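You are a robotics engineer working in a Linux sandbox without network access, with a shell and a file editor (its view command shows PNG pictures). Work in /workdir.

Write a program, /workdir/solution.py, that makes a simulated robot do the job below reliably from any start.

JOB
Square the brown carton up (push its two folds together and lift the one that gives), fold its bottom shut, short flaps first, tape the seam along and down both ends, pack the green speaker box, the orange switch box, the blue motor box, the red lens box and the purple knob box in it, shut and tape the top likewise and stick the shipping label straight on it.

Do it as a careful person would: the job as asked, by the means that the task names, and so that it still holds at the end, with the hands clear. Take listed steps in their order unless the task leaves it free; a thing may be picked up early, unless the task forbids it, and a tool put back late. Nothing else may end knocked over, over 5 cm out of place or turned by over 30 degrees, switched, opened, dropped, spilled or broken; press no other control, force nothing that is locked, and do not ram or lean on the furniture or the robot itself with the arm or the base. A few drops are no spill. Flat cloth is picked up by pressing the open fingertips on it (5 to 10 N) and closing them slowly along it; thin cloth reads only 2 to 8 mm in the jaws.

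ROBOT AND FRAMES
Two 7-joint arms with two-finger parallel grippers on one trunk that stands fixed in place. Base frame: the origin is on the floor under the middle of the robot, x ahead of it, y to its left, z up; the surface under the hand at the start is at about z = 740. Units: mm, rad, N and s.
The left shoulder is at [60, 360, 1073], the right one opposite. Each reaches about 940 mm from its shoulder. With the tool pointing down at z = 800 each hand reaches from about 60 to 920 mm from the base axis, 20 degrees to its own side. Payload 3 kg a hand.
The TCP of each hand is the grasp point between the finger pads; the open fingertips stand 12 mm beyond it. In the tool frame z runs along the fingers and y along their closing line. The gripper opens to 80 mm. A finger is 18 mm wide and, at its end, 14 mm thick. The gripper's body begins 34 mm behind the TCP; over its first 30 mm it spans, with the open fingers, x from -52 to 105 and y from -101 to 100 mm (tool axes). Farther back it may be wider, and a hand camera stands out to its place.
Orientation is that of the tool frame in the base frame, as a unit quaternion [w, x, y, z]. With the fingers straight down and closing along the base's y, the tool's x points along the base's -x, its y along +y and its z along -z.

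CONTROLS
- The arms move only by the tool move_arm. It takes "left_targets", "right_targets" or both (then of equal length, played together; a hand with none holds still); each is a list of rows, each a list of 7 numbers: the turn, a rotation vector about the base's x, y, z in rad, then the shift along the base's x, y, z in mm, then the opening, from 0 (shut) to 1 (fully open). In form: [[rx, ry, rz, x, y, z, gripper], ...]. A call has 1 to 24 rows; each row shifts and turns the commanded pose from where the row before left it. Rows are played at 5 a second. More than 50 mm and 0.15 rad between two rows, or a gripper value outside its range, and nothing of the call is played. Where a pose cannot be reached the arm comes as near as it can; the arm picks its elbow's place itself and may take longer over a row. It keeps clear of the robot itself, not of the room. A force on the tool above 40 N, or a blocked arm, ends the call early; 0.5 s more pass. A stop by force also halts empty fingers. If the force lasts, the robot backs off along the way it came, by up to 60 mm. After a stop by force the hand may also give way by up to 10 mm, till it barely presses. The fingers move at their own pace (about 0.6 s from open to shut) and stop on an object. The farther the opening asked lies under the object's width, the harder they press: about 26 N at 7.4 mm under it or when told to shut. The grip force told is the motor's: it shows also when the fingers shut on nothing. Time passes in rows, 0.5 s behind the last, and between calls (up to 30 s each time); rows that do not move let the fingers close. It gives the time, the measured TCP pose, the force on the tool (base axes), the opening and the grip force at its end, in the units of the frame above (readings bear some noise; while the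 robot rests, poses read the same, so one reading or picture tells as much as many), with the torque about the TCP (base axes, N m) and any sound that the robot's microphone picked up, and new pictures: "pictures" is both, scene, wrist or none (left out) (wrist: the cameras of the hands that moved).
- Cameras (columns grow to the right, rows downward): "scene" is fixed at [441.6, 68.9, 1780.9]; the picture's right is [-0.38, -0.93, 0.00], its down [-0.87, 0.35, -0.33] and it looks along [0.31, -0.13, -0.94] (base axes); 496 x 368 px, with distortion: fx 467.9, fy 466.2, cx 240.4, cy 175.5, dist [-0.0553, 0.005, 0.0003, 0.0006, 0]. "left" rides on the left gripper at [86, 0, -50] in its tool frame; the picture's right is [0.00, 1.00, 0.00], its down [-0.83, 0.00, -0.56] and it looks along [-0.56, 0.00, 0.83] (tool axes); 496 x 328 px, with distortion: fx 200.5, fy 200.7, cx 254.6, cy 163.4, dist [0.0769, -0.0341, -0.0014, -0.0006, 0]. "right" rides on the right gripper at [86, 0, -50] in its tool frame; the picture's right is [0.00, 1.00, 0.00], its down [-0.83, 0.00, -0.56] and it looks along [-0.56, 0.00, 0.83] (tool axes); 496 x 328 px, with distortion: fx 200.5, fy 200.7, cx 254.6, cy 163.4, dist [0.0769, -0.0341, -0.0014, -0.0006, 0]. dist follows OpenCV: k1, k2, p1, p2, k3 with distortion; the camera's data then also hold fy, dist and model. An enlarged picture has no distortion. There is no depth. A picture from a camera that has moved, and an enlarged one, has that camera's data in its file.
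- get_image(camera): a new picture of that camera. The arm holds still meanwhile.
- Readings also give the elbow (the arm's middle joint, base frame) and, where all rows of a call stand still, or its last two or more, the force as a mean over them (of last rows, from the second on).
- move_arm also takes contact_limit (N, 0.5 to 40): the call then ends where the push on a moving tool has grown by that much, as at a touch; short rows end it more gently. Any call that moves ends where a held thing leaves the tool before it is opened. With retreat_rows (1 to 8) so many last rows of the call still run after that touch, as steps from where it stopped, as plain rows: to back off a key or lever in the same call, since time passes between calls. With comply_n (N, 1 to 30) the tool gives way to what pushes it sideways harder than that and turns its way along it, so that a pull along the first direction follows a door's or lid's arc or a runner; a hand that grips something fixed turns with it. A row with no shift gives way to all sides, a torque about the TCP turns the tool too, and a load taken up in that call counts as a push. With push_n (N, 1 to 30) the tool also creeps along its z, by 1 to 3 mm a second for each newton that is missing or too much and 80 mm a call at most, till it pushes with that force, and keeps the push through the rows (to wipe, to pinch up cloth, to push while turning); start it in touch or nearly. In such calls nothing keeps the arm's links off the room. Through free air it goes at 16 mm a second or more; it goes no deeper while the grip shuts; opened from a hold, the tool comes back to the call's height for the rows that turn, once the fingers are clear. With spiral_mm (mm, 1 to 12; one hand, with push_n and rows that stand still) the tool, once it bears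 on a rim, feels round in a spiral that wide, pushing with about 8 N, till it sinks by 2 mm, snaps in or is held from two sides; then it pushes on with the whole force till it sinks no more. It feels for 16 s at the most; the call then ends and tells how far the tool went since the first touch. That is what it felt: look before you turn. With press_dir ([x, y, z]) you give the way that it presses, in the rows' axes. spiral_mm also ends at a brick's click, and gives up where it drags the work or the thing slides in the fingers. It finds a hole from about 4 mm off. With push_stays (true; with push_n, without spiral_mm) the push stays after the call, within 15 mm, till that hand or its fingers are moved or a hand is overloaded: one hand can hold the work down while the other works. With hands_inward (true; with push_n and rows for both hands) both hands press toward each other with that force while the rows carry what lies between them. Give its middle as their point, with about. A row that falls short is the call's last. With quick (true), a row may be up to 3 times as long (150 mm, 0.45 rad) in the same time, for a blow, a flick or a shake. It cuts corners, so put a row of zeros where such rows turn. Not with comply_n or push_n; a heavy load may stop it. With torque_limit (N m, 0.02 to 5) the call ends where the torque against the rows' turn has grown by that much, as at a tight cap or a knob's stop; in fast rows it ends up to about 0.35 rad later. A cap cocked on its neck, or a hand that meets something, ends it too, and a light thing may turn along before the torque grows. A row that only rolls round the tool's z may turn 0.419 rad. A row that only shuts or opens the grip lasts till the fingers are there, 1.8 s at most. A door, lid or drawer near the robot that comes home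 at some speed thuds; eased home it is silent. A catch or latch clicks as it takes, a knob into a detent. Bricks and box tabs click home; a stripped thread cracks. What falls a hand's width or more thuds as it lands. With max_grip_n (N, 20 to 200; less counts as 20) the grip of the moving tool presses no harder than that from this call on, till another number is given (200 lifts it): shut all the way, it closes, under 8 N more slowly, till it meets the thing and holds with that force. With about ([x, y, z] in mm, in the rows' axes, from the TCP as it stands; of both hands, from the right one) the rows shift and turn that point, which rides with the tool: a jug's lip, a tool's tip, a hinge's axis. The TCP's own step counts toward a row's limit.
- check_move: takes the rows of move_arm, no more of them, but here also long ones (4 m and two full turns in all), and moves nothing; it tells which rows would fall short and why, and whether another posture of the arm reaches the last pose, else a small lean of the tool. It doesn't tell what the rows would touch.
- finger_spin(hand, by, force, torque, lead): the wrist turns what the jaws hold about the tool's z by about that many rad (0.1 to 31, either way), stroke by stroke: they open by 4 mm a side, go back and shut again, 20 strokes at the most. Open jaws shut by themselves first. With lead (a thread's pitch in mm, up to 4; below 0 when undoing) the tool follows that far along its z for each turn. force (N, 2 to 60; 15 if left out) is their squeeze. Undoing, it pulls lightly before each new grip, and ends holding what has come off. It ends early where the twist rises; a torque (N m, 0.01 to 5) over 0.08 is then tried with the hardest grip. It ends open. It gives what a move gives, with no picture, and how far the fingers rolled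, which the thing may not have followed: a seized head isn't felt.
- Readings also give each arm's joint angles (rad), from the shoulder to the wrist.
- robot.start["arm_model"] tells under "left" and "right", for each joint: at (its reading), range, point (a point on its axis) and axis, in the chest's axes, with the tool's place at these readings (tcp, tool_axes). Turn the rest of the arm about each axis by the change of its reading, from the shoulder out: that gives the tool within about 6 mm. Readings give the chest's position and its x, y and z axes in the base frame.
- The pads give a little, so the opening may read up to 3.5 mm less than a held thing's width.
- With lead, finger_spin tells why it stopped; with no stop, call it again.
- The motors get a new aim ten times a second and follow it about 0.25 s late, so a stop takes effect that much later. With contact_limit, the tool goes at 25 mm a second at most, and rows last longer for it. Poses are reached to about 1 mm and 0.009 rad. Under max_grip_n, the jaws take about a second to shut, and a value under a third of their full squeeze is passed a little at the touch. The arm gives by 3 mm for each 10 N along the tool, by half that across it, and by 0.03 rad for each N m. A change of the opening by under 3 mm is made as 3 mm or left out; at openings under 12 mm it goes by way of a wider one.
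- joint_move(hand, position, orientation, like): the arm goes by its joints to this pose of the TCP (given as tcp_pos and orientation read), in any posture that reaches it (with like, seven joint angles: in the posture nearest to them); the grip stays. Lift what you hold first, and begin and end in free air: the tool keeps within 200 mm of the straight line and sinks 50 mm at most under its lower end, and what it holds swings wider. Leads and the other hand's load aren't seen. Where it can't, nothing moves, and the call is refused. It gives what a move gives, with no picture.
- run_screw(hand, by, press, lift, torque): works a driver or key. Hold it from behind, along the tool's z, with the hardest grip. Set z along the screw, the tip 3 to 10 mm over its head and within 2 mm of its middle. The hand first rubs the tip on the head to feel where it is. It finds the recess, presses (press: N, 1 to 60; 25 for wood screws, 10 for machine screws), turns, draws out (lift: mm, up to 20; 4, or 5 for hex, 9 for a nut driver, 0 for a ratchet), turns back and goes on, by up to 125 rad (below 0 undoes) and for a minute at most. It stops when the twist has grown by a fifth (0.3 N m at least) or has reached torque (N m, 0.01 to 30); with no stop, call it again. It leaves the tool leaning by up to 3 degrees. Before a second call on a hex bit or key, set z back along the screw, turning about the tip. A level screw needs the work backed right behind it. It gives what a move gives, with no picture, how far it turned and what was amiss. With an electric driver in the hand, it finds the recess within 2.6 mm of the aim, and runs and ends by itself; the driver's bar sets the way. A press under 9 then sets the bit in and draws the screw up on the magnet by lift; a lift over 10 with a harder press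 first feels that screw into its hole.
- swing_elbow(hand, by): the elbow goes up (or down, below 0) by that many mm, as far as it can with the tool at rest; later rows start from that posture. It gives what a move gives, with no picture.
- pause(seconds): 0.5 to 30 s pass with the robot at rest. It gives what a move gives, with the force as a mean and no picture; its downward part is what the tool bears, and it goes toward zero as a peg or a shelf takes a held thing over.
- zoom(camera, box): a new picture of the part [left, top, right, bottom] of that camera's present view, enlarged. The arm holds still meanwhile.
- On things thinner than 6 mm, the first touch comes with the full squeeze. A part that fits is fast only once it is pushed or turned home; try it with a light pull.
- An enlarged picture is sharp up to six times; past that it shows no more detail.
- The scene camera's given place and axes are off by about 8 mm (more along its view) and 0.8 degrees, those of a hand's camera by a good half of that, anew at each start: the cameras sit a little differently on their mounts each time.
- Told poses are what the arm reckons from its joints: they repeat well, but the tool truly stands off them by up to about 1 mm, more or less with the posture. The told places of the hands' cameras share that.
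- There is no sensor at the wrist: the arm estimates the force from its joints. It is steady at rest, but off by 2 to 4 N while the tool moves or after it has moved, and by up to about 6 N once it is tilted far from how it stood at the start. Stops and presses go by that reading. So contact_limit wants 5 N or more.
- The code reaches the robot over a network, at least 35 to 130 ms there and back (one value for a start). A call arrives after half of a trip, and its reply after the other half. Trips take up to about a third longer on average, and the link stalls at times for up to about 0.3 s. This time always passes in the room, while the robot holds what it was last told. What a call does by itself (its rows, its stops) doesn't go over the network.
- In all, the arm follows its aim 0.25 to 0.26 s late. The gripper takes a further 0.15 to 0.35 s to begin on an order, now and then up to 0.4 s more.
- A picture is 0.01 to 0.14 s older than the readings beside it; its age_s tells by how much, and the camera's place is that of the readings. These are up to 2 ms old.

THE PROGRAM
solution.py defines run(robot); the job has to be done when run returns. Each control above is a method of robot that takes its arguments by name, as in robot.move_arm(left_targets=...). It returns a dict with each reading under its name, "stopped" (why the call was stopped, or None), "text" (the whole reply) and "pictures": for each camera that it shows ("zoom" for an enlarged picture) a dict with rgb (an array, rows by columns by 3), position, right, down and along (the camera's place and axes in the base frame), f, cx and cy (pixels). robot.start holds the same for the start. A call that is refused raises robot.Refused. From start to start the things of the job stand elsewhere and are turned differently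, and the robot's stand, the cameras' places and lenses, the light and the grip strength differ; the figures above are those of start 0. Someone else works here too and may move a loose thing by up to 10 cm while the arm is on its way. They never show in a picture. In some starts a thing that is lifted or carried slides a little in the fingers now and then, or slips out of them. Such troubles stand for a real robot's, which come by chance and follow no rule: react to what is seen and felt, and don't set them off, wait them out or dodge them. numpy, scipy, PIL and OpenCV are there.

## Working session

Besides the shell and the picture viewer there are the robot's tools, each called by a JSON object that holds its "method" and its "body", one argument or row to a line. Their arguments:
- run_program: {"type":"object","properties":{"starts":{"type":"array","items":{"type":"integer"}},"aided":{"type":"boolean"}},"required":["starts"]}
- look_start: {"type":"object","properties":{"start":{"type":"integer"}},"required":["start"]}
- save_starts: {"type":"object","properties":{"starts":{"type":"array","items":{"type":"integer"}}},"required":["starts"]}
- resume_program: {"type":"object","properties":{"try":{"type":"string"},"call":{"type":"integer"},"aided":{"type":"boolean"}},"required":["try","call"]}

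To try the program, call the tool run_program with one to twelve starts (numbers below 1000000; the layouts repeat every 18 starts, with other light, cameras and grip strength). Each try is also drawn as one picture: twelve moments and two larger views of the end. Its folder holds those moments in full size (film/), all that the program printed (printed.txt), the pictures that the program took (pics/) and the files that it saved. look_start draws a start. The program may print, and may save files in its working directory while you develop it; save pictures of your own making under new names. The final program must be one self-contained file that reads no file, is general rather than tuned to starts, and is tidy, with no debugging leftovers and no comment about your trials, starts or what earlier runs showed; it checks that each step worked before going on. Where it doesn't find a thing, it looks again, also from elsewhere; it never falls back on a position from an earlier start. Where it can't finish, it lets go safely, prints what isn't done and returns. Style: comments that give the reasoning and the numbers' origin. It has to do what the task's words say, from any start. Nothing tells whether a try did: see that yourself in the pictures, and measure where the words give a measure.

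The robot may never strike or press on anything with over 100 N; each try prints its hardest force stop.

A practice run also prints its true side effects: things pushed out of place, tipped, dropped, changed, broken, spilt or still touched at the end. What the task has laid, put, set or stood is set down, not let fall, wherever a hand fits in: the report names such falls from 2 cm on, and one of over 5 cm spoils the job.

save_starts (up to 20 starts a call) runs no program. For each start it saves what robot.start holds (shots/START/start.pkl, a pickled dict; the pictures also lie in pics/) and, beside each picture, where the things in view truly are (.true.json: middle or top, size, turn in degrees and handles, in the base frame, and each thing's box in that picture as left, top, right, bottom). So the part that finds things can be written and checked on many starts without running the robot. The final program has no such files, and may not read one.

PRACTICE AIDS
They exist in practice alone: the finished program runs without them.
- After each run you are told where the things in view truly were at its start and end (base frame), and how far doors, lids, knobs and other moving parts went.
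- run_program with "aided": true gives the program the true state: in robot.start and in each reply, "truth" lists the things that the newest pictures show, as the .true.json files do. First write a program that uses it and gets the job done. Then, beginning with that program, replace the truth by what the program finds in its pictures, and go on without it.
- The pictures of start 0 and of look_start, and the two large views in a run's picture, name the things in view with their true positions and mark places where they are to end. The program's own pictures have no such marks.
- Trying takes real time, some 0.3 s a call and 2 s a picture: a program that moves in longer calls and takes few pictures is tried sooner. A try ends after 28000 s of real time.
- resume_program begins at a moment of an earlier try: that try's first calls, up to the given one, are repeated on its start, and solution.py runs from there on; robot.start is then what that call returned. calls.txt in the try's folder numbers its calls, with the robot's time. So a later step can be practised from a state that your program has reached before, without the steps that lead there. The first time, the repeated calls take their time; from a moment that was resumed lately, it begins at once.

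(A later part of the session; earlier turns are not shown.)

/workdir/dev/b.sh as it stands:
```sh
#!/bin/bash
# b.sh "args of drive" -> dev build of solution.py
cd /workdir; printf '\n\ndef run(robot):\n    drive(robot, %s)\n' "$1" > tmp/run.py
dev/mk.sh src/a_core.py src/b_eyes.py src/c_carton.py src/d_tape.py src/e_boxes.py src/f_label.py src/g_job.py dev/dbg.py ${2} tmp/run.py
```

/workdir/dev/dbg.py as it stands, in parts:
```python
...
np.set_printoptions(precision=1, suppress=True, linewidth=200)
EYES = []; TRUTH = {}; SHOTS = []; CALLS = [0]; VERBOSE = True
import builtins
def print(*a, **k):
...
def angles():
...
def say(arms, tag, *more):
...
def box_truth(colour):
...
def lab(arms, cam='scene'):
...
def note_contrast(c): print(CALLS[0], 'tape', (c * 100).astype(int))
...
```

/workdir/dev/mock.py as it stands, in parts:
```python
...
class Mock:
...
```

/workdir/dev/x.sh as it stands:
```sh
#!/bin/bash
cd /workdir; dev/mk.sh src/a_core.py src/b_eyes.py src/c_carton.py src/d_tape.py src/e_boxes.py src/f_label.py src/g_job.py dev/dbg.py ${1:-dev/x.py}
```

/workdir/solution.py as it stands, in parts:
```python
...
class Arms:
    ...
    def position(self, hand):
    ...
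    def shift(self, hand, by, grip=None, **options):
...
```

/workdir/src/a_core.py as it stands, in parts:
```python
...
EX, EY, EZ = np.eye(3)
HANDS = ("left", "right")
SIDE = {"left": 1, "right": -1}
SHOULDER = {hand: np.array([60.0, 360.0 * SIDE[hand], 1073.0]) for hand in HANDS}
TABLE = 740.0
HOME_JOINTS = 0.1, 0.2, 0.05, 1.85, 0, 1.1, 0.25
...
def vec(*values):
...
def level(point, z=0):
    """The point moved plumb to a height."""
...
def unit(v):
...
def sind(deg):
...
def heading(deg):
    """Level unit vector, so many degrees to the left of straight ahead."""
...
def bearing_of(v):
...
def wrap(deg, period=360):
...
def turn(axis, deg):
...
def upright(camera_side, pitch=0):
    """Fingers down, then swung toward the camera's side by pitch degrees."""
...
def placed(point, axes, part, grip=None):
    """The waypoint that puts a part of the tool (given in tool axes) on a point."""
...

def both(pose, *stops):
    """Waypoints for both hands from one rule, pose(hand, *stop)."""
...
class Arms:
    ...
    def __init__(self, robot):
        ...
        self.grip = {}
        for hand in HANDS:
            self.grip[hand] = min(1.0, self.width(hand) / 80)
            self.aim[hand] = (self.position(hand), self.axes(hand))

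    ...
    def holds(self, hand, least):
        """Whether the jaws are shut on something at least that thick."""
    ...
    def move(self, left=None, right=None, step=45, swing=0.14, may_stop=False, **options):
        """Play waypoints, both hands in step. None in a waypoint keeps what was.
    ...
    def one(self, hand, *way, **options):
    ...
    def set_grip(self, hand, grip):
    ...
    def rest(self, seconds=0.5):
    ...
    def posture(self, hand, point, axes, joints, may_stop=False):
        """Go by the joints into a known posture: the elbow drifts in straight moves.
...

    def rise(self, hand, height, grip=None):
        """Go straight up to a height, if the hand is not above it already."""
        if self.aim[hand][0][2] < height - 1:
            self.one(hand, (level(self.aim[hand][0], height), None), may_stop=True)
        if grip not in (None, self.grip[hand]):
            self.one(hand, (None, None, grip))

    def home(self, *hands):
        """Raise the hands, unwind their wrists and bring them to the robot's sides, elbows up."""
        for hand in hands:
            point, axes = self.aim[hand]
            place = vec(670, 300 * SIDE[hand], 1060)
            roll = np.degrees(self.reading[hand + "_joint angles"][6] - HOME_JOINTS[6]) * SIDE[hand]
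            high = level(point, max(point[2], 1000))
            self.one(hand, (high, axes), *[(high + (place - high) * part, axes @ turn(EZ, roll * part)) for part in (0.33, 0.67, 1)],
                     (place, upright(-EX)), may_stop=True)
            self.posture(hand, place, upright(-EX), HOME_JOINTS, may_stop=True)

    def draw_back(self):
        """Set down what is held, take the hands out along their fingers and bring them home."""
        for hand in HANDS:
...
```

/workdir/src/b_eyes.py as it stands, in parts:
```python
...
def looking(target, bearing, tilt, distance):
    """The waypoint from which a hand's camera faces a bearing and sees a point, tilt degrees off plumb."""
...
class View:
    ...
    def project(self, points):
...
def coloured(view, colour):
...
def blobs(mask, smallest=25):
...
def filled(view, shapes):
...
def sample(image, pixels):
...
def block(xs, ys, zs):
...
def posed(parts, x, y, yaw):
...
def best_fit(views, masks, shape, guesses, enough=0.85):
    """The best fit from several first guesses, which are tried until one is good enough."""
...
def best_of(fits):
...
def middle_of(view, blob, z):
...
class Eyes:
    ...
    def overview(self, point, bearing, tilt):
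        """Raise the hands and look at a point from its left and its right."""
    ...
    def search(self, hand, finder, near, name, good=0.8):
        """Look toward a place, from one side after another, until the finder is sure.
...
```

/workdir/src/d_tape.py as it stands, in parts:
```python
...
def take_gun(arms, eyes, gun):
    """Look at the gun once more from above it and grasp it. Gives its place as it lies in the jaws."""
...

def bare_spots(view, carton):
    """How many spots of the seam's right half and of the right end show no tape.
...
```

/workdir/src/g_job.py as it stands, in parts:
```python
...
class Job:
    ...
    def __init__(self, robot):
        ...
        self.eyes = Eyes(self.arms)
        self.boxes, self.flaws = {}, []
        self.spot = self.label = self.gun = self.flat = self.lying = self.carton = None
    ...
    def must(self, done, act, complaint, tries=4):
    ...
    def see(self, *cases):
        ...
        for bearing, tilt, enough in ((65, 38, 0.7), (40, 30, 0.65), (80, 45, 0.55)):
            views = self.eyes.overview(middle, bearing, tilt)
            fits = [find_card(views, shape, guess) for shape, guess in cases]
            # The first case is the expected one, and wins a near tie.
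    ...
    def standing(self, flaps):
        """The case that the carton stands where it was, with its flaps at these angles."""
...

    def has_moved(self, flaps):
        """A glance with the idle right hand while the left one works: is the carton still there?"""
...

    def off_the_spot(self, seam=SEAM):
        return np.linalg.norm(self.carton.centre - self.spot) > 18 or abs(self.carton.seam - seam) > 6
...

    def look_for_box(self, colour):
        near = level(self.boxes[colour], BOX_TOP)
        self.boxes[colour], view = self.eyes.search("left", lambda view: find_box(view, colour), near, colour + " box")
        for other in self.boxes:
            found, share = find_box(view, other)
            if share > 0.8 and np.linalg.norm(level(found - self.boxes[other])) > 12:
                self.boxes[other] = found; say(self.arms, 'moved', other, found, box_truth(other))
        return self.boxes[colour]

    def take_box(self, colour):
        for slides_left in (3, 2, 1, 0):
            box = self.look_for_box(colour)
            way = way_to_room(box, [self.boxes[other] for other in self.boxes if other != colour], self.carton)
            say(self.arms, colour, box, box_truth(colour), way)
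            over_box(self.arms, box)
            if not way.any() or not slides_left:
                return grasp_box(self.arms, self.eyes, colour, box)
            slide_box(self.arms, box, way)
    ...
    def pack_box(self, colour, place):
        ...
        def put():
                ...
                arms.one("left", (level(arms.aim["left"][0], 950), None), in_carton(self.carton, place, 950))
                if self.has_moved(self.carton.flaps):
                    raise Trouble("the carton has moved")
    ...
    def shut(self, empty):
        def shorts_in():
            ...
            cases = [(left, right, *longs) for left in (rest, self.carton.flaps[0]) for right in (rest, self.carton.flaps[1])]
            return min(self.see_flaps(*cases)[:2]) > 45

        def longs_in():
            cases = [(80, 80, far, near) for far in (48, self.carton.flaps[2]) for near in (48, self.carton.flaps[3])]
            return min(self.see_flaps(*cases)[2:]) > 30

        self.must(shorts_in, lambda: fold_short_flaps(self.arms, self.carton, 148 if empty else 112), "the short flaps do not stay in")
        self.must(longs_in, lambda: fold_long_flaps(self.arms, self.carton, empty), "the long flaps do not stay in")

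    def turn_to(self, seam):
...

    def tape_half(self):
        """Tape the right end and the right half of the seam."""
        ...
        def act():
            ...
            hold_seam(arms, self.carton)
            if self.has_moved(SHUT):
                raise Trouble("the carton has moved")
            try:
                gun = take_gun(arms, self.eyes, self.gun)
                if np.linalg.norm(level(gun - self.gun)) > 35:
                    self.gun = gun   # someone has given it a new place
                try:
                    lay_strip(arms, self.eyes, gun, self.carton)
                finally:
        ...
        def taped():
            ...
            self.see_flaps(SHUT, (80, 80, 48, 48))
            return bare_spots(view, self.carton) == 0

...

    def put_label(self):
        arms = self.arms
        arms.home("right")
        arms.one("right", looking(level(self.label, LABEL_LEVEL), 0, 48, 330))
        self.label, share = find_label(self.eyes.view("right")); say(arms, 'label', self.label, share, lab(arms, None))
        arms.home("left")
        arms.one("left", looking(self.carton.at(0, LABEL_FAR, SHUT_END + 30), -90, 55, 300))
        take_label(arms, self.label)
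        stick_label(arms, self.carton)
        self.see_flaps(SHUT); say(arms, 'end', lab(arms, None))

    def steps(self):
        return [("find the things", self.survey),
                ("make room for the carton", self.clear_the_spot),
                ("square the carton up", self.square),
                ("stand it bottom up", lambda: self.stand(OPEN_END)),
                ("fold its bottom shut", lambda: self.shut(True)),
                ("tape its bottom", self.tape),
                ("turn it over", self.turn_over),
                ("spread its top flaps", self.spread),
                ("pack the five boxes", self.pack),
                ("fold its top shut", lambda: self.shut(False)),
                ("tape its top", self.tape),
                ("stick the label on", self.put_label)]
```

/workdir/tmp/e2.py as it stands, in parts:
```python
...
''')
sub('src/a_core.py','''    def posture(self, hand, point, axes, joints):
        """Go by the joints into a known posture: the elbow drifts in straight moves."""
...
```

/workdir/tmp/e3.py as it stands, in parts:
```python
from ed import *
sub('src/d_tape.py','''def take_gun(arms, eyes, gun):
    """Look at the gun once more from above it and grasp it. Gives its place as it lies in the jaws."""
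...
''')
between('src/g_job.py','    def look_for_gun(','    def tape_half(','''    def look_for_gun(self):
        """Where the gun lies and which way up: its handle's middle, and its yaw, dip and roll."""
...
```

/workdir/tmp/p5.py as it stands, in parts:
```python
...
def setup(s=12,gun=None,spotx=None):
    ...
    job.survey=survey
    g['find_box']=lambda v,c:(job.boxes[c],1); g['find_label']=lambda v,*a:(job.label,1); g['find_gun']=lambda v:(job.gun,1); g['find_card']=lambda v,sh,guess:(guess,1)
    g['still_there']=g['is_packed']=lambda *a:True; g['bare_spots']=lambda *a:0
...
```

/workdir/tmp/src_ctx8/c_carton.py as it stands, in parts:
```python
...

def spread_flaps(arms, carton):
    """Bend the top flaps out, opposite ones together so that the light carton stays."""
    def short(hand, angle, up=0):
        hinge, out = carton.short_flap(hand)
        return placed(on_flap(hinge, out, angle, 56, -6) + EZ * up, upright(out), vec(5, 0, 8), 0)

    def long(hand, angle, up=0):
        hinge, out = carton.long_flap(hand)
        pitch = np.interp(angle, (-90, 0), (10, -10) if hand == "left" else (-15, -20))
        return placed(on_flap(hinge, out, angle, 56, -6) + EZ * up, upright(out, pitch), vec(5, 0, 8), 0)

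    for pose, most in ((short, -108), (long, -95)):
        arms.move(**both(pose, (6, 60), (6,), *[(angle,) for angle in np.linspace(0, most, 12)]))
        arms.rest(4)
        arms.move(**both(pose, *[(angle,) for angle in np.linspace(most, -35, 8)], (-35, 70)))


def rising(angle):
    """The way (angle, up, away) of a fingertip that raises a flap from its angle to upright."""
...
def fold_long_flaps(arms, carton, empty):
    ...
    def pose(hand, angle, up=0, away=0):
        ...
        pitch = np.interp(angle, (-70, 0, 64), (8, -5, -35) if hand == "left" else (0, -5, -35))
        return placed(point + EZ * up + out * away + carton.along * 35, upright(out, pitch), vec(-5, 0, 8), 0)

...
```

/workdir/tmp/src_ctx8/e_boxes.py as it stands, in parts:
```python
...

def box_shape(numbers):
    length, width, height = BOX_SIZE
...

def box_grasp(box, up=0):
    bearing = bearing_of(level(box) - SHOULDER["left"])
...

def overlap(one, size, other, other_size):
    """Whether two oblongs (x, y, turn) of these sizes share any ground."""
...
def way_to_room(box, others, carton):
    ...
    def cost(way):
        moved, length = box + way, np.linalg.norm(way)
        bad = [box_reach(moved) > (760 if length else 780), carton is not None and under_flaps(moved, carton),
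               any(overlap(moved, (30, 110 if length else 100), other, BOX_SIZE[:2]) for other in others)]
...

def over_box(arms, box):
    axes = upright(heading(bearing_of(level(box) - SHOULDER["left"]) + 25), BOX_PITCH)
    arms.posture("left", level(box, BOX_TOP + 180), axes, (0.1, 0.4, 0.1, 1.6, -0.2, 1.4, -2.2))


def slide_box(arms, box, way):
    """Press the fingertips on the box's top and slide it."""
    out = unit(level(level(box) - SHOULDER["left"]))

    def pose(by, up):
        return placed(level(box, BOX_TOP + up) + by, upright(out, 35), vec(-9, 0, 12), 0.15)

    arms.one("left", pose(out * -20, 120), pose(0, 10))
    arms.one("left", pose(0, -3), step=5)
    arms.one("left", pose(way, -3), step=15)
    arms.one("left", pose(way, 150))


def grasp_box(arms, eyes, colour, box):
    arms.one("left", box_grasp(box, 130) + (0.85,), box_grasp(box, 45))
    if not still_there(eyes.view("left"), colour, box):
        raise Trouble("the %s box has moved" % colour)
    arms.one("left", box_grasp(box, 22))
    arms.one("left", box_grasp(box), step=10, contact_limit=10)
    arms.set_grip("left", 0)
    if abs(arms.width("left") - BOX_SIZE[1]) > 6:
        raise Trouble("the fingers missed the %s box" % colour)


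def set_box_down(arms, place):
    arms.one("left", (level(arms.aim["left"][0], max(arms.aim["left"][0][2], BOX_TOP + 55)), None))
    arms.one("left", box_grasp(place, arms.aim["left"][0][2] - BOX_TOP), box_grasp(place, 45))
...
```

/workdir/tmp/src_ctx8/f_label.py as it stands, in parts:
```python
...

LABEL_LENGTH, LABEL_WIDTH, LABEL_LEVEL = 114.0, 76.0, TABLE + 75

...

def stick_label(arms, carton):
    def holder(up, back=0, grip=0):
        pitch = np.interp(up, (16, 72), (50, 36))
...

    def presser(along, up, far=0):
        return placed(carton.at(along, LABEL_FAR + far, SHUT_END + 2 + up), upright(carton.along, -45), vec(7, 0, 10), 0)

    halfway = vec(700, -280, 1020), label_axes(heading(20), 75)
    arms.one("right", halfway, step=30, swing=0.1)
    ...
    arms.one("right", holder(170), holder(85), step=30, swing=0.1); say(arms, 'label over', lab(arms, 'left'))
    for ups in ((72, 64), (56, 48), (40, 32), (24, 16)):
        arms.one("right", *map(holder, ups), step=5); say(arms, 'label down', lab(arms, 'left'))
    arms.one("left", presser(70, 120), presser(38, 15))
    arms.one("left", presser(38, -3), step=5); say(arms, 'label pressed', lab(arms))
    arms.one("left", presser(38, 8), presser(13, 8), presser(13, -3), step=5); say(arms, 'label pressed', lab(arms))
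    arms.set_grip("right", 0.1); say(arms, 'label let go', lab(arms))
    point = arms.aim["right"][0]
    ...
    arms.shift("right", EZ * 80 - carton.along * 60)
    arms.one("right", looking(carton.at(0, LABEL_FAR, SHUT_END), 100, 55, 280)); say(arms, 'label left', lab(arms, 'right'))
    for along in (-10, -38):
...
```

```bash
cd /workdir/tmp && cat > e4.py <<'E'
from ed import *
# ---- core
sub('src/a_core.py','''def both(pose''','''def wrist_from_shoulder(hand, point, axes):
    """The wrist lies 207 mm up the tool; the stretched arm takes it about 780 mm from the shoulder."""
    return point - axes[:, 2] * 207 - SHOULDER[hand]


def within_span(hand, point, axes):
    """The point, drawn level toward the shoulder as far as it takes to leave the arm 30 mm to spare."""
    arm = wrist_from_shoulder(hand, point, axes)
    return point - unit(level(arm)) * max(0, np.linalg.norm(arm[:2]) - np.sqrt(750 ** 2 - arm[2] ** 2))


def both(pose''')
between('src/a_core.py','    def rise(self','    def draw_back','''    def rise(self, hand, height, grip=None):
        """Go up to a height, if the hand is not above it already."""
        point, axes = self.aim[hand]
        if point[2] < height - 1:
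            self.one(hand, (within_span(hand, level(point, height), axes), axes), may_stop=True)
        if grip not in (None, self.grip[hand]):
            self.one(hand, (None, None, grip))

    def home(self, *hands):
        """Raise the hands, unwind their wrists and bring them to the robot's sides, elbows up."""
        for hand in hands:
            self.rise(hand, 1000)
            point, axes = self.aim[hand]
            place = vec(670, 300 * SIDE[hand], 1060)
            roll = np.degrees(self.reading[hand + "_joint angles"][6] - HOME_JOINTS[6]) * SIDE[hand]
            self.one(hand, *[(point + (place - point) * part, axes @ turn(EZ, roll * part)) for part in (0.33, 0.67, 1)],
                     (place, upright(-EX)), may_stop=True)
            self.posture(hand, place, upright(-EX), HOME_JOINTS, may_stop=True)

''')
sub('src/a_core.py','''        for hand in HANDS:
            self.rise(hand, 1020)
        # The hand''','''        for hand in HANDS:
            self.rise(hand, 1000)
        # The hand''')
# ---- boxes
between('src/e_boxes.py','def box_shape(','def box_grasp(','''def box_shape(numbers, size=BOX_SIZE):
    length, width, height = size
    return posed([block((-length / 2, length / 2), (-width / 2, width / 2), (TABLE, TABLE + height))], *numbers)


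def find_box(view, colour, size=BOX_SIZE):
    """x, y and turn of the box of that colour on the table, and the share of its outline that fits."""
    best = None, 0.0
    for blob in blobs(cv2.dilate(coloured(view, colour).astype(np.uint8), np.ones((5, 5))), 150):
        middle = middle_of(view, blob, TABLE + size[2] * 0.55)
        if 450 < middle[0] < 1050 and -350 < middle[1] < 650:
            # The hull closes over the white print.
            hull = cv2.convexHull(cv2.findNonZero(filled(view, [blob]) & coloured(view, colour)))
            found = best_fit([view], [filled(view, [hull])], lambda numbers: box_shape(numbers, size),
                             [(*middle[:2], yaw) for yaw in (0, 60, 120)], 0.9)
            best = best_of([best, found])
    return best


def find_box_any_way_up(view, colour):
    """The same, with the box's length, width and height after its turn. Lying flat wins a near tie."""
    fits = [(size, *find_box(view, colour, size)) for size in (BOX_SIZE, (75.0, 34.0, 50.0), (50.0, 34.0, 75.0))]
    return best_of([(np.r_[found, size], share - 0.1 * (size != BOX_SIZE)) for size, found, share in fits if share])


def still_there(view, colour, box):
    """Whether the box's colour lies inside the outline that it should have, give or take 6 mm."""
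    corners = box_shape(box)[0]
    exact, wider = (silhouette(view, corners + np.sign(corners - corners.mean(axis=0)) * grow) > 0 for grow in (0, 6))
    mask = coloured(view, colour) & view.known
    mask &= filled(view, [blob for blob in blobs(mask) if np.any(filled(view, [blob]) & exact)]) > 0
    return np.sum(mask & exact) > 0.1 * np.sum(exact) and np.sum(mask & ~wider) < 0.03 * np.sum(exact)


def is_packed(view, colour, carton):
    """Whether the colour shows inside the carton's walls."""
    inside = vec(*[carton.at(*corner) for corner in block((-HALF_LONG, HALF_LONG), (-HALF_WIDE, HALF_WIDE), (0, SHORT_HINGE))])
    return bool(blobs(silhouette(view, inside) & coloured(view, colour), 120))


''')
between('src/e_boxes.py','def box_grasp(','def overlap(','''def camera_side(place, line):
    """Of the two ways along a line, the one to which the left wrist can turn its camera at that place."""
    middle = bearing_of(level(place) - SHOULDER["left"]) + 55
    return heading(middle + wrap(line - middle, 180))


def box_grasp(box, up=0):
    return level(box, BOX_TOP - 4 + up), upright(camera_side(box, box[2]), BOX_PITCH)


def likely_grasps(box):
    """A box that is slid or set down turns by a few degrees, which may swap the camera's side."""
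    return [box_grasp(box + (0, 0, twist)) for twist in (-4, 4)]


def box_reach(box):
    return max(np.linalg.norm(wrist_from_shoulder("left", *grasp)) for grasp in likely_grasps(box))


def under_flaps(box, carton, spare):
    """Whether the hand that takes the box would meet one of the carton's spread flaps."""
    body = np.vstack([block((-20, 20), np.linspace(-101, 101, 9), (-36, -110)), block((-52, 111), (0,), (-50,))])
    body = np.vstack([point + body @ axes.T for point, axes in likely_grasps(box)]) - carton.centre
    along, far = abs(body @ carton.along) - HALF_LONG, abs(body @ carton.far) - HALF_WIDE
    return np.any((np.minimum(along, far) < spare) & (np.maximum(along, far) < FLAP + spare))


def in_the_way(box, carton):
    """Whether the box lies where the carton is worked on, or could not be taken once that stands open."""
    return box[1] < 225 or box_reach(box) > 770 or under_flaps(box, carton, 12)


''')
sub('src/e_boxes.py','''box_reach(moved) > (760 if length else 780), carton is not None and under_flaps(moved, carton),''','''box_reach(moved) > (755 if length else 775), carton is not None and under_flaps(moved, carton, 12 if length else 0),''')
between('src/e_boxes.py','def over_box(','def grasp_box(','''def over_box(arms, box):
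    axes = upright(heading(bearing_of(level(box) - SHOULDER["left"]) + 25), BOX_PITCH)
    arms.posture("left", within_span("left", level(box, BOX_TOP + 180), axes), axes, (0.1, 0.4, 0.1, 1.6, -0.2, 1.4, -2.2))


def drag(arms, axes, points):
    """Press the edge of the fingertips on the first point from above, and go on through the others."""
    def pose(point, up=0):
        return placed(point + EZ * up, axes, vec(-9, 0, 12), 0.15)

    arms.one("left", (within_span("left", *pose(points[0], 120)[:2]), axes, 0.15), pose(points[0], 16))
    arms.one("left", pose(points[0]), step=5); say(arms, 'dragging')
    arms.one("left", *map(pose, points), step=15)
    arms.rise("left", 950)


def slide_box(arms, box, way):
    """Press on the box's top with some 15 N, 7 mm of the arm's give, and slide it.
    The hand leans out as the reach asks: near the body that would straighten the wrist and upset the force readings."""
    arm, top = level(level(box) - SHOULDER["left"]), level(box, BOX_TOP - 7)
    drag(arms, upright(unit(arm), np.interp(np.linalg.norm(arm), (650, 800), (8, 35))), [top, top + way])


def lay_box_flat(arms, box, height):
    """Press on the top of a box that stands on a narrow side, 7 mm from its edge, and draw it over that edge."""
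    out = camera_side(box, box[2] + 90)
    edge = level(box, TABLE) - out * BOX_SIZE[2] / 2
    drag(arms, upright(out, BOX_PITCH), [edge + turn(np.cross(out, EZ), angle) @ (out * 7 + EZ * (height - 3)) for angle in range(0, 56, 5)])


''')
# ---- job
between('src/g_job.py','    def look_for_box(','    def take_box(','''    def look_for_box(self, colour):
        """Find a box anew, and note which others have moved. One that has fallen on a narrow side is laid flat."""
        for _ in range(3):
            near = level(self.boxes[colour], BOX_TOP)
            found, view = self.eyes.search("left", lambda view: find_box_any_way_up(view, colour), near, colour + " box")
            self.boxes[colour], height = found[:3], found[5]
            if height == BOX_SIZE[2]:
                break
            over_box(self.arms, found); say(self.arms, 'standing', colour, found, box_truth(colour))
            lay_box_flat(self.arms, found, height)
        for other in self.boxes:
            found, share = find_box(view, other)
            if share > 0.8 and np.linalg.norm(level(found - self.boxes[other])) > 12:
                self.boxes[other] = found; say(self.arms, 'moved', other, found, box_truth(other))
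        return self.boxes[colour]

''')
between('src/g_job.py','    def has_moved(','    def off_the_spot(','''    def has_moved(self, hand, flaps):
        """A glance with the idle hand while the other one works: is the carton still there?"""
        found, share = find_card([self.eyes.view(hand)], *self.standing(flaps)); say(self.arms, 'glance', found, '%.2f' % share, angles())
        return share > 0.55 and np.linalg.norm(level(found) - self.carton.centre) > 15

''')
sub('src/g_job.py','self.has_moved(self.carton.flaps)','self.has_moved("right", self.carton.flaps)')
sub('src/g_job.py','self.has_moved(SHUT)','self.has_moved("right", SHUT)')
sub('src/g_job.py','''            views = self.eyes.overview(middle, bearing, tilt)
            fits = [find_card(views, shape''','''            self.views = self.eyes.overview(middle, bearing, tilt)
            fits = [find_card(self.views, shape''')
sub('src/g_job.py','''        self.boxes, self.flaws = {}, []''','''        self.boxes, self.views, self.flaws = {}, [], []''')
sub('src/g_job.py','[:2]) > 45','[:2]) > 20')
sub('src/g_job.py','[2:]) > 30','[2:]) > 25')
sub('src/g_job.py','''        self.must(longs_in,''','''        if not empty:
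            # Packing may have shifted the carton, and the far flap's tip is only just within reach.
            self.turn_to(SEAM)
        self.must(longs_in,''')
sub('src/g_job.py','''            return bare_spots(view, self.carton) == 0''','''            return bare_spots([view] + self.views, self.carton) == 0''')
sub('src/g_job.py','''            try:
                gun = take_gun(arms, self.eyes, self.gun)
                if np.linalg.norm(level(gun - self.gun)) > 35:
                    self.gun = gun   # someone has given it a new place
                try:''','''            gun = self.fetch_gun()
            try:
                try:''')
sub('src/g_job.py','''    def tape_half(self):''','''    def fetch_gun(self):
        """Take the gun. Where someone has moved it, that is its place from now on."""
        try:
            gun = take_gun(self.arms, self.eyes, self.gun)
        except Trouble:
            self.arms.draw_back()
            self.gun = self.look_for_gun()[[0, 1, 3]]
            self.gun[2] = wrap(self.gun[2])
            raise
        if np.linalg.norm(level(gun - self.gun)) > 35:
            self.gun = gun
        return gun

    def tape_half(self):''')
between('src/g_job.py','    def put_label(','    def steps(','''    def put_label(self):
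        arms, top = self.arms, self.carton.at(0, 0, SHUT_END + 1)[2]

        def take():
            arms.home("right")
            self.label = self.eyes.search("right", find_label, level(self.label, LABEL_LEVEL), "label")[0]; say(arms, 'label', self.label, lab(arms, None))
            take_label(arms, self.label)

        def stick():
            if not arms.holds("right", LABEL_THICKNESS / 2):
                return press_label(arms, self.carton, (38, 13, -10, -38))
            arms.one("left", looking(self.carton.at(0, 0, 0), -85, 52, 500))
            if self.has_moved("left", SHUT):
                self.see_flaps(SHUT)
            stick_label(arms, self.carton)

        def stuck():
            self.see_flaps(SHUT)
            found, share = best_of(find_label(view, top) for view in self.views); say(arms, 'end', found, share, lab(arms, None))
            return share > 0.6 and abs(wrap(found[2] - self.carton.seam, 180)) < 8

        self.must(lambda: arms.holds("right", LABEL_THICKNESS / 2), take, "the label could not be taken")
        self.must(stuck, stick, "the label is not seen to lie flat and straight", 2)

''')
# ---- label
sub('src/f_label.py','LABEL_LENGTH, LABEL_WIDTH, LABEL_LEVEL = 114.0, 76.0, TABLE + 75','LABEL_LENGTH, LABEL_WIDTH, LABEL_THICKNESS, LABEL_LEVEL = 114.0, 76.0, 0.2, TABLE + 75')
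sub('src/f_label.py','''def stick_label(arms, carton):
''','''def press_label(arms, carton, alongs):
    """Press the left fingertips on the label's middle line, at one place after another."""
    def pose(along, up):
        return placed(carton.at(along, LABEL_FAR, SHUT_END + 2 + up), upright(carton.along, -45), vec(7, 0, 10), 0)

    if arms.aim["left"][0][2] > pose(0, 40)[0][2]:
        arms.one("left", pose(70, 120), pose(alongs[0], 15))
    for along in alongs:
        arms.one("left", (level(arms.aim["left"][0], pose(0, 10)[0][2]), None), pose(along, 10), pose(along, -3), step=5); say(arms, 'label pressed', lab(arms))


def stick_label(arms, carton):
''')
between('src/f_label.py','    def presser(','    halfway =','')
between('src/f_label.py','''    arms.one("left", presser(70, 120)''','''    arms.set_grip("right", 0.1)''','''    press_label(arms, carton, (38, 13))
''')
between('src/f_label.py','''    arms.one("right", looking(carton.at(0, LABEL_FAR''',None,'''    press_label(arms, carton, (-10, -38))
''')
sub('src/f_label.py','''    for ups in ((72, 64), (56, 48), (40, 32), (24, 16)):
        arms.one("right", *map(holder, ups), step=5); say(arms, 'label down', lab(arms, 'left'))
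''','''    arms.one("right", *map(holder, range(72, 15, -8)), step=5); say(arms, 'label down', lab(arms, 'left'))
''')
# ---- tape check
between('src/d_tape.py','def bare_spots(',None,'''def bare_spots(views, carton):
    """How many spots of the seam's right half and of the right end show tape in none of the views.
    Tape is a deeper orange than the card on both sides of it, unless the lamps glare on it."""
    def contrast(view, along, up):
        red, _, blue = np.moveaxis(cv2.blur(view.rgb.astype(np.float32), (3, 3)), 2, 0)
        tape, card = (np.median(sample((red - blue) / (red + blue + 1), view.project(vec(*[carton.at(along, far, up) for far in fars]))))
                      for fars in ((-12, -8, 8, 12), (-55, -45, 45, 55)))
        return tape - card

    on_top = [max(contrast(view, along, SHUT_END) for view in views) for along in range(-100, 11, 10)]
    on_end = [max(contrast(view, -HALF_LONG - BOARD, SHUT_END - depth) for view in views if view.hand == "right") for depth in (12, 26, 40)]
    note_contrast(vec(*on_top, *on_end))
    return sum(found < 0.06 for found in on_top + on_end)
''')
# ---- carton
between('src/c_carton.py','def spread_flaps(','def rising(','''def spread_flaps(arms, carton):
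    """Bend the top flaps out, opposite ones together so that the light carton stays."""
    def pose(hand, pair, angle, up=0, inside=False):
        hinge, out = carton.long_flap(hand) if pair else carton.short_flap(hand)
        pitch = np.interp(angle, (-90, 0), (10, -10) if hand == "left" else (-15, -20)) * pair
        # The fingers go in 12 mm clear of the flap's tip, which may lean inward.
        gap = inside * (9 + FLAP * sind(np.clip(carton.flaps[2 * pair + HANDS.index(hand)], 0, 25)))
        return placed(on_flap(hinge, out, angle, 56, -6) + EZ * up - out * gap, upright(out, pitch), vec(5, 0, 8), 0)

    for pair, most in ((0, -108), (1, -95)):
        arms.move(**both(pose, (pair, 0, 60, True), (pair, 0, 0, True), *[(pair, angle) for angle in np.linspace(0, most, 12)]))
        arms.rest(4)
        arms.move(**both(pose, *[(pair, angle) for angle in np.linspace(most, -35, 8)], (pair, -35, 70)))


''')
sub('src/c_carton.py','''        return placed(point + EZ * up + out * away + carton.along * 35, upright''','''        aside = 65 if hand == "left" and not empty else 35
        return placed(point + EZ * up + out * away + carton.along * aside, upright''')
E
python3 e4.py && sed -i "s/g\['find_box'\]=lambda v,c:(job.boxes\[c\],1);/g['find_box']=lambda v,c,*a:(job.boxes[c],1); g['hang']=g['true_fallen']=g['angles']=lambda *a:0; g['coloured']=lambda *a:np.ones(3,bool); g['note_contrast']=lambda *a:0;/; s/g\['find_label'\]=lambda v,\*a:(job.label,1)/g['find_label']=lambda v,*a:(np.r_[0,0,job.carton.seam] if a else job.label,1)/" p5.py && python3 p5.py 9 2>&1 | cut -c1-210 | tail -42
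```

```text
== step 0 find the things 7 calls t 12
== step 1 make room for the carton 62 calls t 120
== step 2 square the carton up 42 calls t 245
== step 3 stand it bottom up 13 calls t 275
== step 4 fold its bottom shut 17 calls t 345
fold_long_flaps:300 clear 51 (37,37) | l mar 0.75(q2) sig 0.056 err 0 ey 291 low 1011 [ 0.16  0.88  0.39  0.87 -0.04  1.65 -2.25] | r mar 0.61(q6) sig 0.096 err 0 ey 301 low 1011 [ 0.28  0.13  0.33  2.13 -0.18 
== step 5 tape its bottom 146 calls t 645
== step 6 turn it over 39 calls t 728
tip_over:229 clear 213 (37,37) | l mar 0.11(q5) sig 0.229 err 0 ey 262 low 814 [ 0.44  0.49  0.06  2.46 -2.75  1.4   1.47] | r mar 0.09(q5) sig 0.229 err 0 ey 268 low 814 [ 0.41  0.48  0.07  2.47 -2.77  1.4   1
tip_over:230 clear 147 (37,37) | l mar 0.13(q5) sig 0.230 err 0 ey 260 low 814 [ 0.46  0.51  0.1   2.41 -2.69  1.39  1.43] | r mar 0.10(q5) sig 0.229 err 0 ey 265 low 814 [ 0.44  0.5   0.11  2.42 -2.71  1.39  1
== step 7 spread its top flaps 12 calls t 769
spread_flaps:246 clear 28 (37,37) | l mar 0.78(q2) sig 0.092 err 0 ey 307 low 963 [ 0.23  0.95  0.31  1.19 -0.42  0.98 -2.08] | r mar 0.71(q4) sig 0.149 err 0 ey 305 low 961 [ 0.54  0.32  0.    2.33 -0.14  0.22
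== step 8 pack the five boxes 91 calls t 920
== step 9 fold its top shut 24 calls t 1004
== step 10 tape its top 146 calls t 1305
== step 11 stick the label on 32 calls t 1384
search:227 JOINT dev 22 sink 0 clear 297 (37,36) | r mar 0.75(q4) sig 0.055 err 0 ey 362 low 1011 [-0.01  0.87  0.01  0.86 -0.    1.39  0.  ]
press_label:61 clear 18 (37,23) | l mar 0.79(q6) sig 0.105 err 0 ey 282 low 913 [ 0.24  0.6   0.39  1.93  1.61  0.22 -2.17]
stick_label:77 clear 26 (37,23) | r mar 0.57(q7) sig 0.162 err 0 ey 465 low 937 [-0.59  1.14  1.14  1.73 -0.37  0.9  -3.08]
stick_label:79 clear 29 (37,23) | r mar 0.53(q7) sig 0.159 err 0 ey 477 low 938 [-0.63  1.14  1.14  1.7  -0.37  0.95 -3.12]
```

```bash
cd /workdir/tmp && python3 - <<'E'
from ed import *
sub('src/c_carton.py','''        # The fingers go in 12 mm clear of the flap's tip, which may lean inward.
        gap = inside * (9 + FLAP * sind(np.clip(carton.flaps[2 * pair + HANDS.index(hand)], 0, 25)))
''','''        # The fingers go in clear of the flap's tip, which may lean inward; at the long flaps the hands have little room.
        lean = np.clip(carton.flaps[2 * pair + HANDS.index(hand)] - 3, 0, 10 if pair else 25)
        gap = inside * ((6 if pair else 10) + FLAP * sind(lean))
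''')
E
sed -n 32,41p ../dev/mock.py; cat > p6.py <<'E'
import p5,sys,time,numpy as np,mock
from collections import Counter
meas=mock.Mock.measure; Q=Counter()
def m2(s,st,hands):
    meas(s,st,hands)
    for h in hands:
        if abs(s.q[h][5])<0.2: st[h]['q6']=min(st[h].get('q6',9),abs(s.q[h][5]))
mock.Mock.measure=m2
for s in map(int,sys.argv[1:]):
    g,m,job=p5.setup(s); n=[0]; sb=g['slide_box']; sd=g['set_box_down']; C=Counter()
    g['slide_box']=lambda *a:(C.update('s'),sb(*a)); g['set_box_down']=lambda *a:(C.update('p'),sd(*a))
    try:
        for k,(nm,st) in enumerate(job.steps()):
            if k in (5,10): continue
            st()
    except Exception as e: print('EXC',nm,repr(e))
    bad={}
    for w,st,q in m.log:
        for h in ('left','right'):
            v=st.get(h)
            if v and ('q6' in v or v['err']<-2 or v['sig']<0.045): bad[w.split('/')[-1].split()[0]+h[0]]='q6 %.2f err %d sig %.3f'%(v.get('q6',1),-v['err'],v['sig'])
    print(s,dict(C),bad)
E
(python3 p6.py 0 1 2 3 4 5 6 7 8 > a.txt 2>&1 & python3 p6.py 9 10 11 12 13 14 15 16 17 > b.txt 2>&1; wait); cat a.txt b.txt | cut -c1-330
```

```text
    def measure(s,st,hands):
        for h in hands:
            A=ARM[h]; q=s.q[h]; a,B,J,P=jac(A,q); m=A.margin(q); S,_=spheres(h,q)
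            v=dict(mar=m.min(),sig=np.linalg.svd(J,compute_uv=False)[-1],err=-np.linalg.norm(a-s.cmd[h][0]),ey=-abs(P[3][1]),low=(S[:23,2]-S[:23,3]).min())
            for k,x in v.items():
                if x<st[h].get(k,1e9):
                    st[h][k]=x
                    if k=='mar': st[h]['j']=m.argmin()+1
        c=clear(s.q['left'],s.q['right'])
        if c[0]<st['clear'][0]: st['clear']=c
0 {'p': 5, 's': 1} {'set_box_down:179l': 'q6 0.16 err 0 sig 0.163', 'set_box_down:180l': 'q6 0.15 err 0 sig 0.139', 'set_box_down:181l': 'q6 0.15 err 0 sig 0.139', 'set_box_down:182l': 'q6 0.16 err 0 sig 0.163', 'grasp_box:170l': 'q6 0.04 err 0 sig 0.086', 'grasp_box:171l': 'q6 0.05 err 0 sig 0.086', 'grasp_box:172l': 'q6 0.09 e
1 {'p': 4, 's': 1} {'drag:146l': 'q6 0.14 err 0 sig 0.145', 'drag:147l': 'q6 0.12 err 0 sig 0.142', 'drag:148l': 'q6 0.00 err 0 sig 0.142', 'drag:149l': 'q6 0.01 err 0 sig 0.145', 'set_box_down:179l': 'q6 0.07 err 0 sig 0.101', 'set_box_down:180l': 'q6 0.17 err 0 sig 0.122', 'set_box_down:181l': 'q6 0.17 err 0 sig 0.122', 'set_b
2 {'s': 1, 'p': 3} {'drag:146l': 'q6 0.10 err 0 sig 0.132', 'drag:147l': 'q6 0.09 err 0 sig 0.129', 'drag:148l': 'q6 0.00 err 0 sig 0.129', 'drag:149l': 'q6 0.03 err 0 sig 0.145', 'set_box_down:179l': 'q6 0.16 err 0 sig 0.108', 'set_box_down:180l': 'q6 0.00 err 0 sig 0.091', 'set_box_down:181l': 'q6 0.10 err 0 sig 0.092', 'set_b
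3 {'s': 1, 'p': 4} {'drag:146l': 'q6 0.20 err 0 sig 0.150', 'drag:147l': 'q6 0.18 err 0 sig 0.148', 'drag:148l': 'q6 0.01 err 0 sig 0.143', 'drag:149l': 'q6 0.06 err 0 sig 0.147', 'set_box_down:180l': 'q6 0.08 err 0 sig 0.166', 'set_box_down:181l': 'q6 0.08 err 0 sig 0.168', 'grasp_box:171l': 'q6 0.11 err 0 sig 0.154', 'grasp_bo
4 {'p': 4} {'set_box_down:179l': 'q6 0.19 err 0 sig 0.146', 'set_box_down:180l': 'q6 0.17 err 0 sig 0.135', 'set_box_down:181l': 'q6 0.17 err 0 sig 0.135', 'set_box_down:182l': 'q6 0.19 err 0 sig 0.155', 'slide_flat:98r': 'q6 0.20 err 0 sig 0.190', 'slide_flat:99r': 'q6 0.19 err 0 sig 0.190', 'fold_long_flaps:298r': 'q6 0.01 err
5 {'p': 4, 's': 1} {'grasp_box:170l': 'q6 0.08 err 0 sig 0.142', 'grasp_box:171l': 'q6 0.19 err 0 sig 0.156', 'grasp_box:172l': 'q6 0.19 err 0 sig 0.156', 'set_box_down:179l': 'q6 0.11 err 0 sig 0.158', 'set_box_down:180l': 'q6 0.16 err 0 sig 0.167', 'set_box_down:181l': 'q6 0.16 err 0 sig 0.167', 'set_box_down:182l': 'q6 0.13 e
6 {'p': 4, 's': 1} {'drag:146l': 'q6 0.16 err 0 sig 0.110', 'drag:147l': 'q6 0.15 err 0 sig 0.107', 'drag:148l': 'q6 0.02 err 0 sig 0.107', 'drag:149l': 'q6 0.03 err 0 sig 0.117', 'search:226l': 'q6 0.08 err 0 sig 0.122', 'search:227l': 'q6 0.08 err 0 sig 0.122', 'set_box_down:179l': 'q6 0.02 err 0 sig 0.085', 'set_box_down:180l
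7 {'p': 3, 's': 1} {'grasp_box:171l': 'q6 0.13 err 0 sig 0.142', 'grasp_box:172l': 'q6 0.13 err 0 sig 0.142', 'set_box_down:179l': 'q6 0.19 err 0 sig 0.152', 'set_box_down:180l': 'q6 0.12 err 0 sig 0.147', 'set_box_down:181l': 'q6 0.12 err 0 sig 0.147', 'set_box_down:182l': 'q6 0.19 err 0 sig 0.152', 'drag:146l': 'q6 0.09 err 0 
8 {'p': 3} {'set_box_down:179l': 'q6 0.18 err 0 sig 0.153', 'set_box_down:180l': 'q6 0.12 err 0 sig 0.161', 'set_box_down:181l': 'q6 0.12 err 0 sig 0.161', 'set_box_down:182l': 'q6 0.18 err 0 sig 0.163', 'slide_flat:97r': 'q6 0.16 err 0 sig 0.182', 'slide_flat:98r': 'q6 0.13 err 0 sig 0.192', 'slide_flat:99r': 'q6 0.13 err 0 sig
9 {'p': 4, 's': 1} {'set_box_down:179l': 'q6 0.20 err 0 sig 0.151', 'set_box_down:180l': 'q6 0.14 err 0 sig 0.140', 'set_box_down:181l': 'q6 0.14 err 0 sig 0.140', 'set_box_down:182l': 'q6 0.20 err 0 sig 0.153', 'drag:146l': 'q6 0.12 err 0 sig 0.119', 'drag:147l': 'q6 0.11 err 0 sig 0.115', 'drag:148l': 'q6 0.01 err 0 sig 0.115'
10 {'p': 5} {'set_box_down:179l': 'q6 0.07 err 0 sig 0.092', 'set_box_down:180l': 'q6 0.14 err 0 sig 0.141', 'set_box_down:181l': 'q6 0.14 err 0 sig 0.141', 'set_box_down:182l': 'q6 0.13 err 0 sig 0.172', 'grasp_box:167l': 'q6 0.18 err 0 sig 0.159', 'grasp_box:170l': 'q6 0.14 err 0 sig 0.156', 'grasp_box:171l': 'q6 0.11 err 0 si
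11 {'p': 4, 's': 1} {'set_box_down:179l': 'q6 0.11 err 0 sig 0.098', 'set_box_down:180l': 'q6 0.10 err 0 sig 0.131', 'set_box_down:181l': 'q6 0.10 err 0 sig 0.131', 'set_box_down:182l': 'q6 0.17 err 0 sig 0.139', 'drag:146l': 'q6 0.14 err 0 sig 0.142', 'drag:147l': 'q6 0.12 err 0 sig 0.139', 'drag:148l': 'q6 0.00 err 0 sig 0.139
12 {'s': 1, 'p': 2} {'drag:146l': 'q6 0.12 err 0 sig 0.141', 'drag:147l': 'q6 0.10 err 0 sig 0.139', 'drag:148l': 'q6 0.01 err 0 sig 0.139', 'drag:149l': 'q6 0.01 err 0 sig 0.136', 'search:226l': 'q6 0.17 err 0 sig 0.144', 'search:227l': 'q6 0.17 err 0 sig 0.144', 'set_box_down:180l': 'q6 0.18 err 0 sig 0.153', 'set_box_down:181
13 {'p': 5, 's': 2} {'grasp_box:167l': 'q6 0.07 err 0 sig 0.100', 'grasp_box:170l': 'q6 0.02 err 0 sig 0.095', 'grasp_box:171l': 'q6 0.00 err 0 sig 0.092', 'grasp_box:172l': 'q6 0.03 err 0 sig 0.092', 'set_box_down:178l': 'q6 0.01 err 0 sig 0.132', 'set_box_down:179l': 'q6 0.09 err 0 sig 0.097', 'drag:148l': 'q6 0.00 err 0 sig 0
14 {'s': 1, 'p': 4} {'grasp_box:170l': 'q6 0.12 err 0 sig 0.152', 'grasp_box:171l': 'q6 0.09 err 0 sig 0.151', 'grasp_box:172l': 'q6 0.09 err 0 sig 0.151', 'set_box_down:178l': 'q6 0.18 err 0 sig 0.152', 'set_box_down:179l': 'q6 0.16 err 0 sig 0.153', 'set_box_down:180l': 'q6 0.09 err 0 sig 0.149', 'set_box_down:181l': 'q6 0.09 
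15 {'p': 4} {'grasp_box:167l': 'q6 0.10 err 0 sig 0.098', 'grasp_box:170l': 'q6 0.05 err 0 sig 0.090', 'grasp_box:171l': 'q6 0.20 err 0 sig 0.155', 'grasp_box:172l': 'q6 0.20 err 0 sig 0.155', 'set_box_down:178l': 'q6 0.00 err 0 sig 0.132', 'set_box_down:179l': 'q6 0.01 err 0 sig 0.122', 'set_box_down:180l': 'q6 0.02 err 0 sig 0
16 {'p': 5, 's': 1} {'set_box_down:179l': 'q6 0.13 err 0 sig 0.172', 'set_box_down:180l': 'q6 0.14 err 0 sig 0.141', 'set_box_down:181l': 'q6 0.14 err 0 sig 0.141', 'set_box_down:182l': 'q6 0.14 err 0 sig 0.172', 'grasp_box:167l': 'q6 0.18 err 0 sig 0.159', 'grasp_box:170l': 'q6 0.17 err 0 sig 0.145', 'grasp_box:171l': 'q6 0.13 
17 {'s': 1, 'p': 5} {'set_box_down:179l': 'q6 0.01 err 0 sig 0.143', 'set_box_down:180l': 'q6 0.20 err 0 sig 0.134', 'set_box_down:181l': 'q6 0.20 err 0 sig 0.134', 'set_box_down:182l': 'q6 0.19 err 0 sig 0.155', 'grasp_box:167l': 'q6 0.18 err 0 sig 0.159', 'grasp_box:170l': 'q6 0.14 err 0 sig 0.156', 'set_box_down:178l': 'q6 0.
```

```bash
cd /workdir/tmp && python3 - <<'E'
from ed import *
between('src/e_boxes.py','def drag(','def grasp_box(','''def drag(arms, axes, first, press, *way):
    """Feel for a box's top with the edge of the fingertips, press mm deeper, and go on by the way's offsets."""
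    def pose(up):
        return placed(first + EZ * up, axes, vec(-9, 0, 12), 0.15)

    arms.one("left", (within_span("left", *pose(120)[:2]), axes, 0.15), pose(20), pose(6))
    arms.one("left", pose(-5), step=2.5, contact_limit=8, may_stop=True); say(arms, 'touch', arms.position('left') - pose(0)[0])
    arms.shift("left", EZ * -press, step=2.5); say(arms, 'dragging')
    arms.one("left", *[(arms.aim["left"][0] + offset, axes) for offset in way], step=15)
    arms.rise("left", 950)


def slide_box(arms, box, way):
    """Press on the box's top with some 15 N and slide it. The hand leans out as far as the reach asks."""
    arm = level(level(box) - SHOULDER["left"])
    drag(arms, upright(unit(arm), np.interp(np.linalg.norm(arm), (650, 800), (10, 35))), level(box, BOX_TOP), 5, way)


def lay_box_flat(arms, box, height):
    """Press on the top of a box that stands on a narrow side, 7 mm from its edge, and draw it over that edge."""
    out = camera_side(box, box[2] + 90)
    edge, arm = level(box, TABLE) - out * BOX_SIZE[2] / 2, out * 7 + EZ * height
    drag(arms, upright(out, BOX_PITCH), edge + arm, 2.5, *[turn(np.cross(out, EZ), angle) @ arm - arm for angle in range(5, 56, 5)])


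''')
E
cd ..; sed -i 's/VERBOSE = True/VERBOSE = False/' dev/dbg.py; python3 - <<'E'
import numpy as np
from scipy.spatial.transform import Rotation as R
out=np.array([1.,0,0]); print(R.from_rotvec(np.cross(out,[0,0,1.])*np.radians(30)).apply([7,0,50]))
E
cd tmp; python3 p6.py 1 | cut -c1-60; cd ..; dev/b.sh "0, 99"; python3 -m py_compile solution.py
```

```text
[-18.93782217   0.          46.80127019]
1 {'p': 4, 's': 1} {'drag:146l': 'q6 0.12 err 0 sig 0.144', 
```

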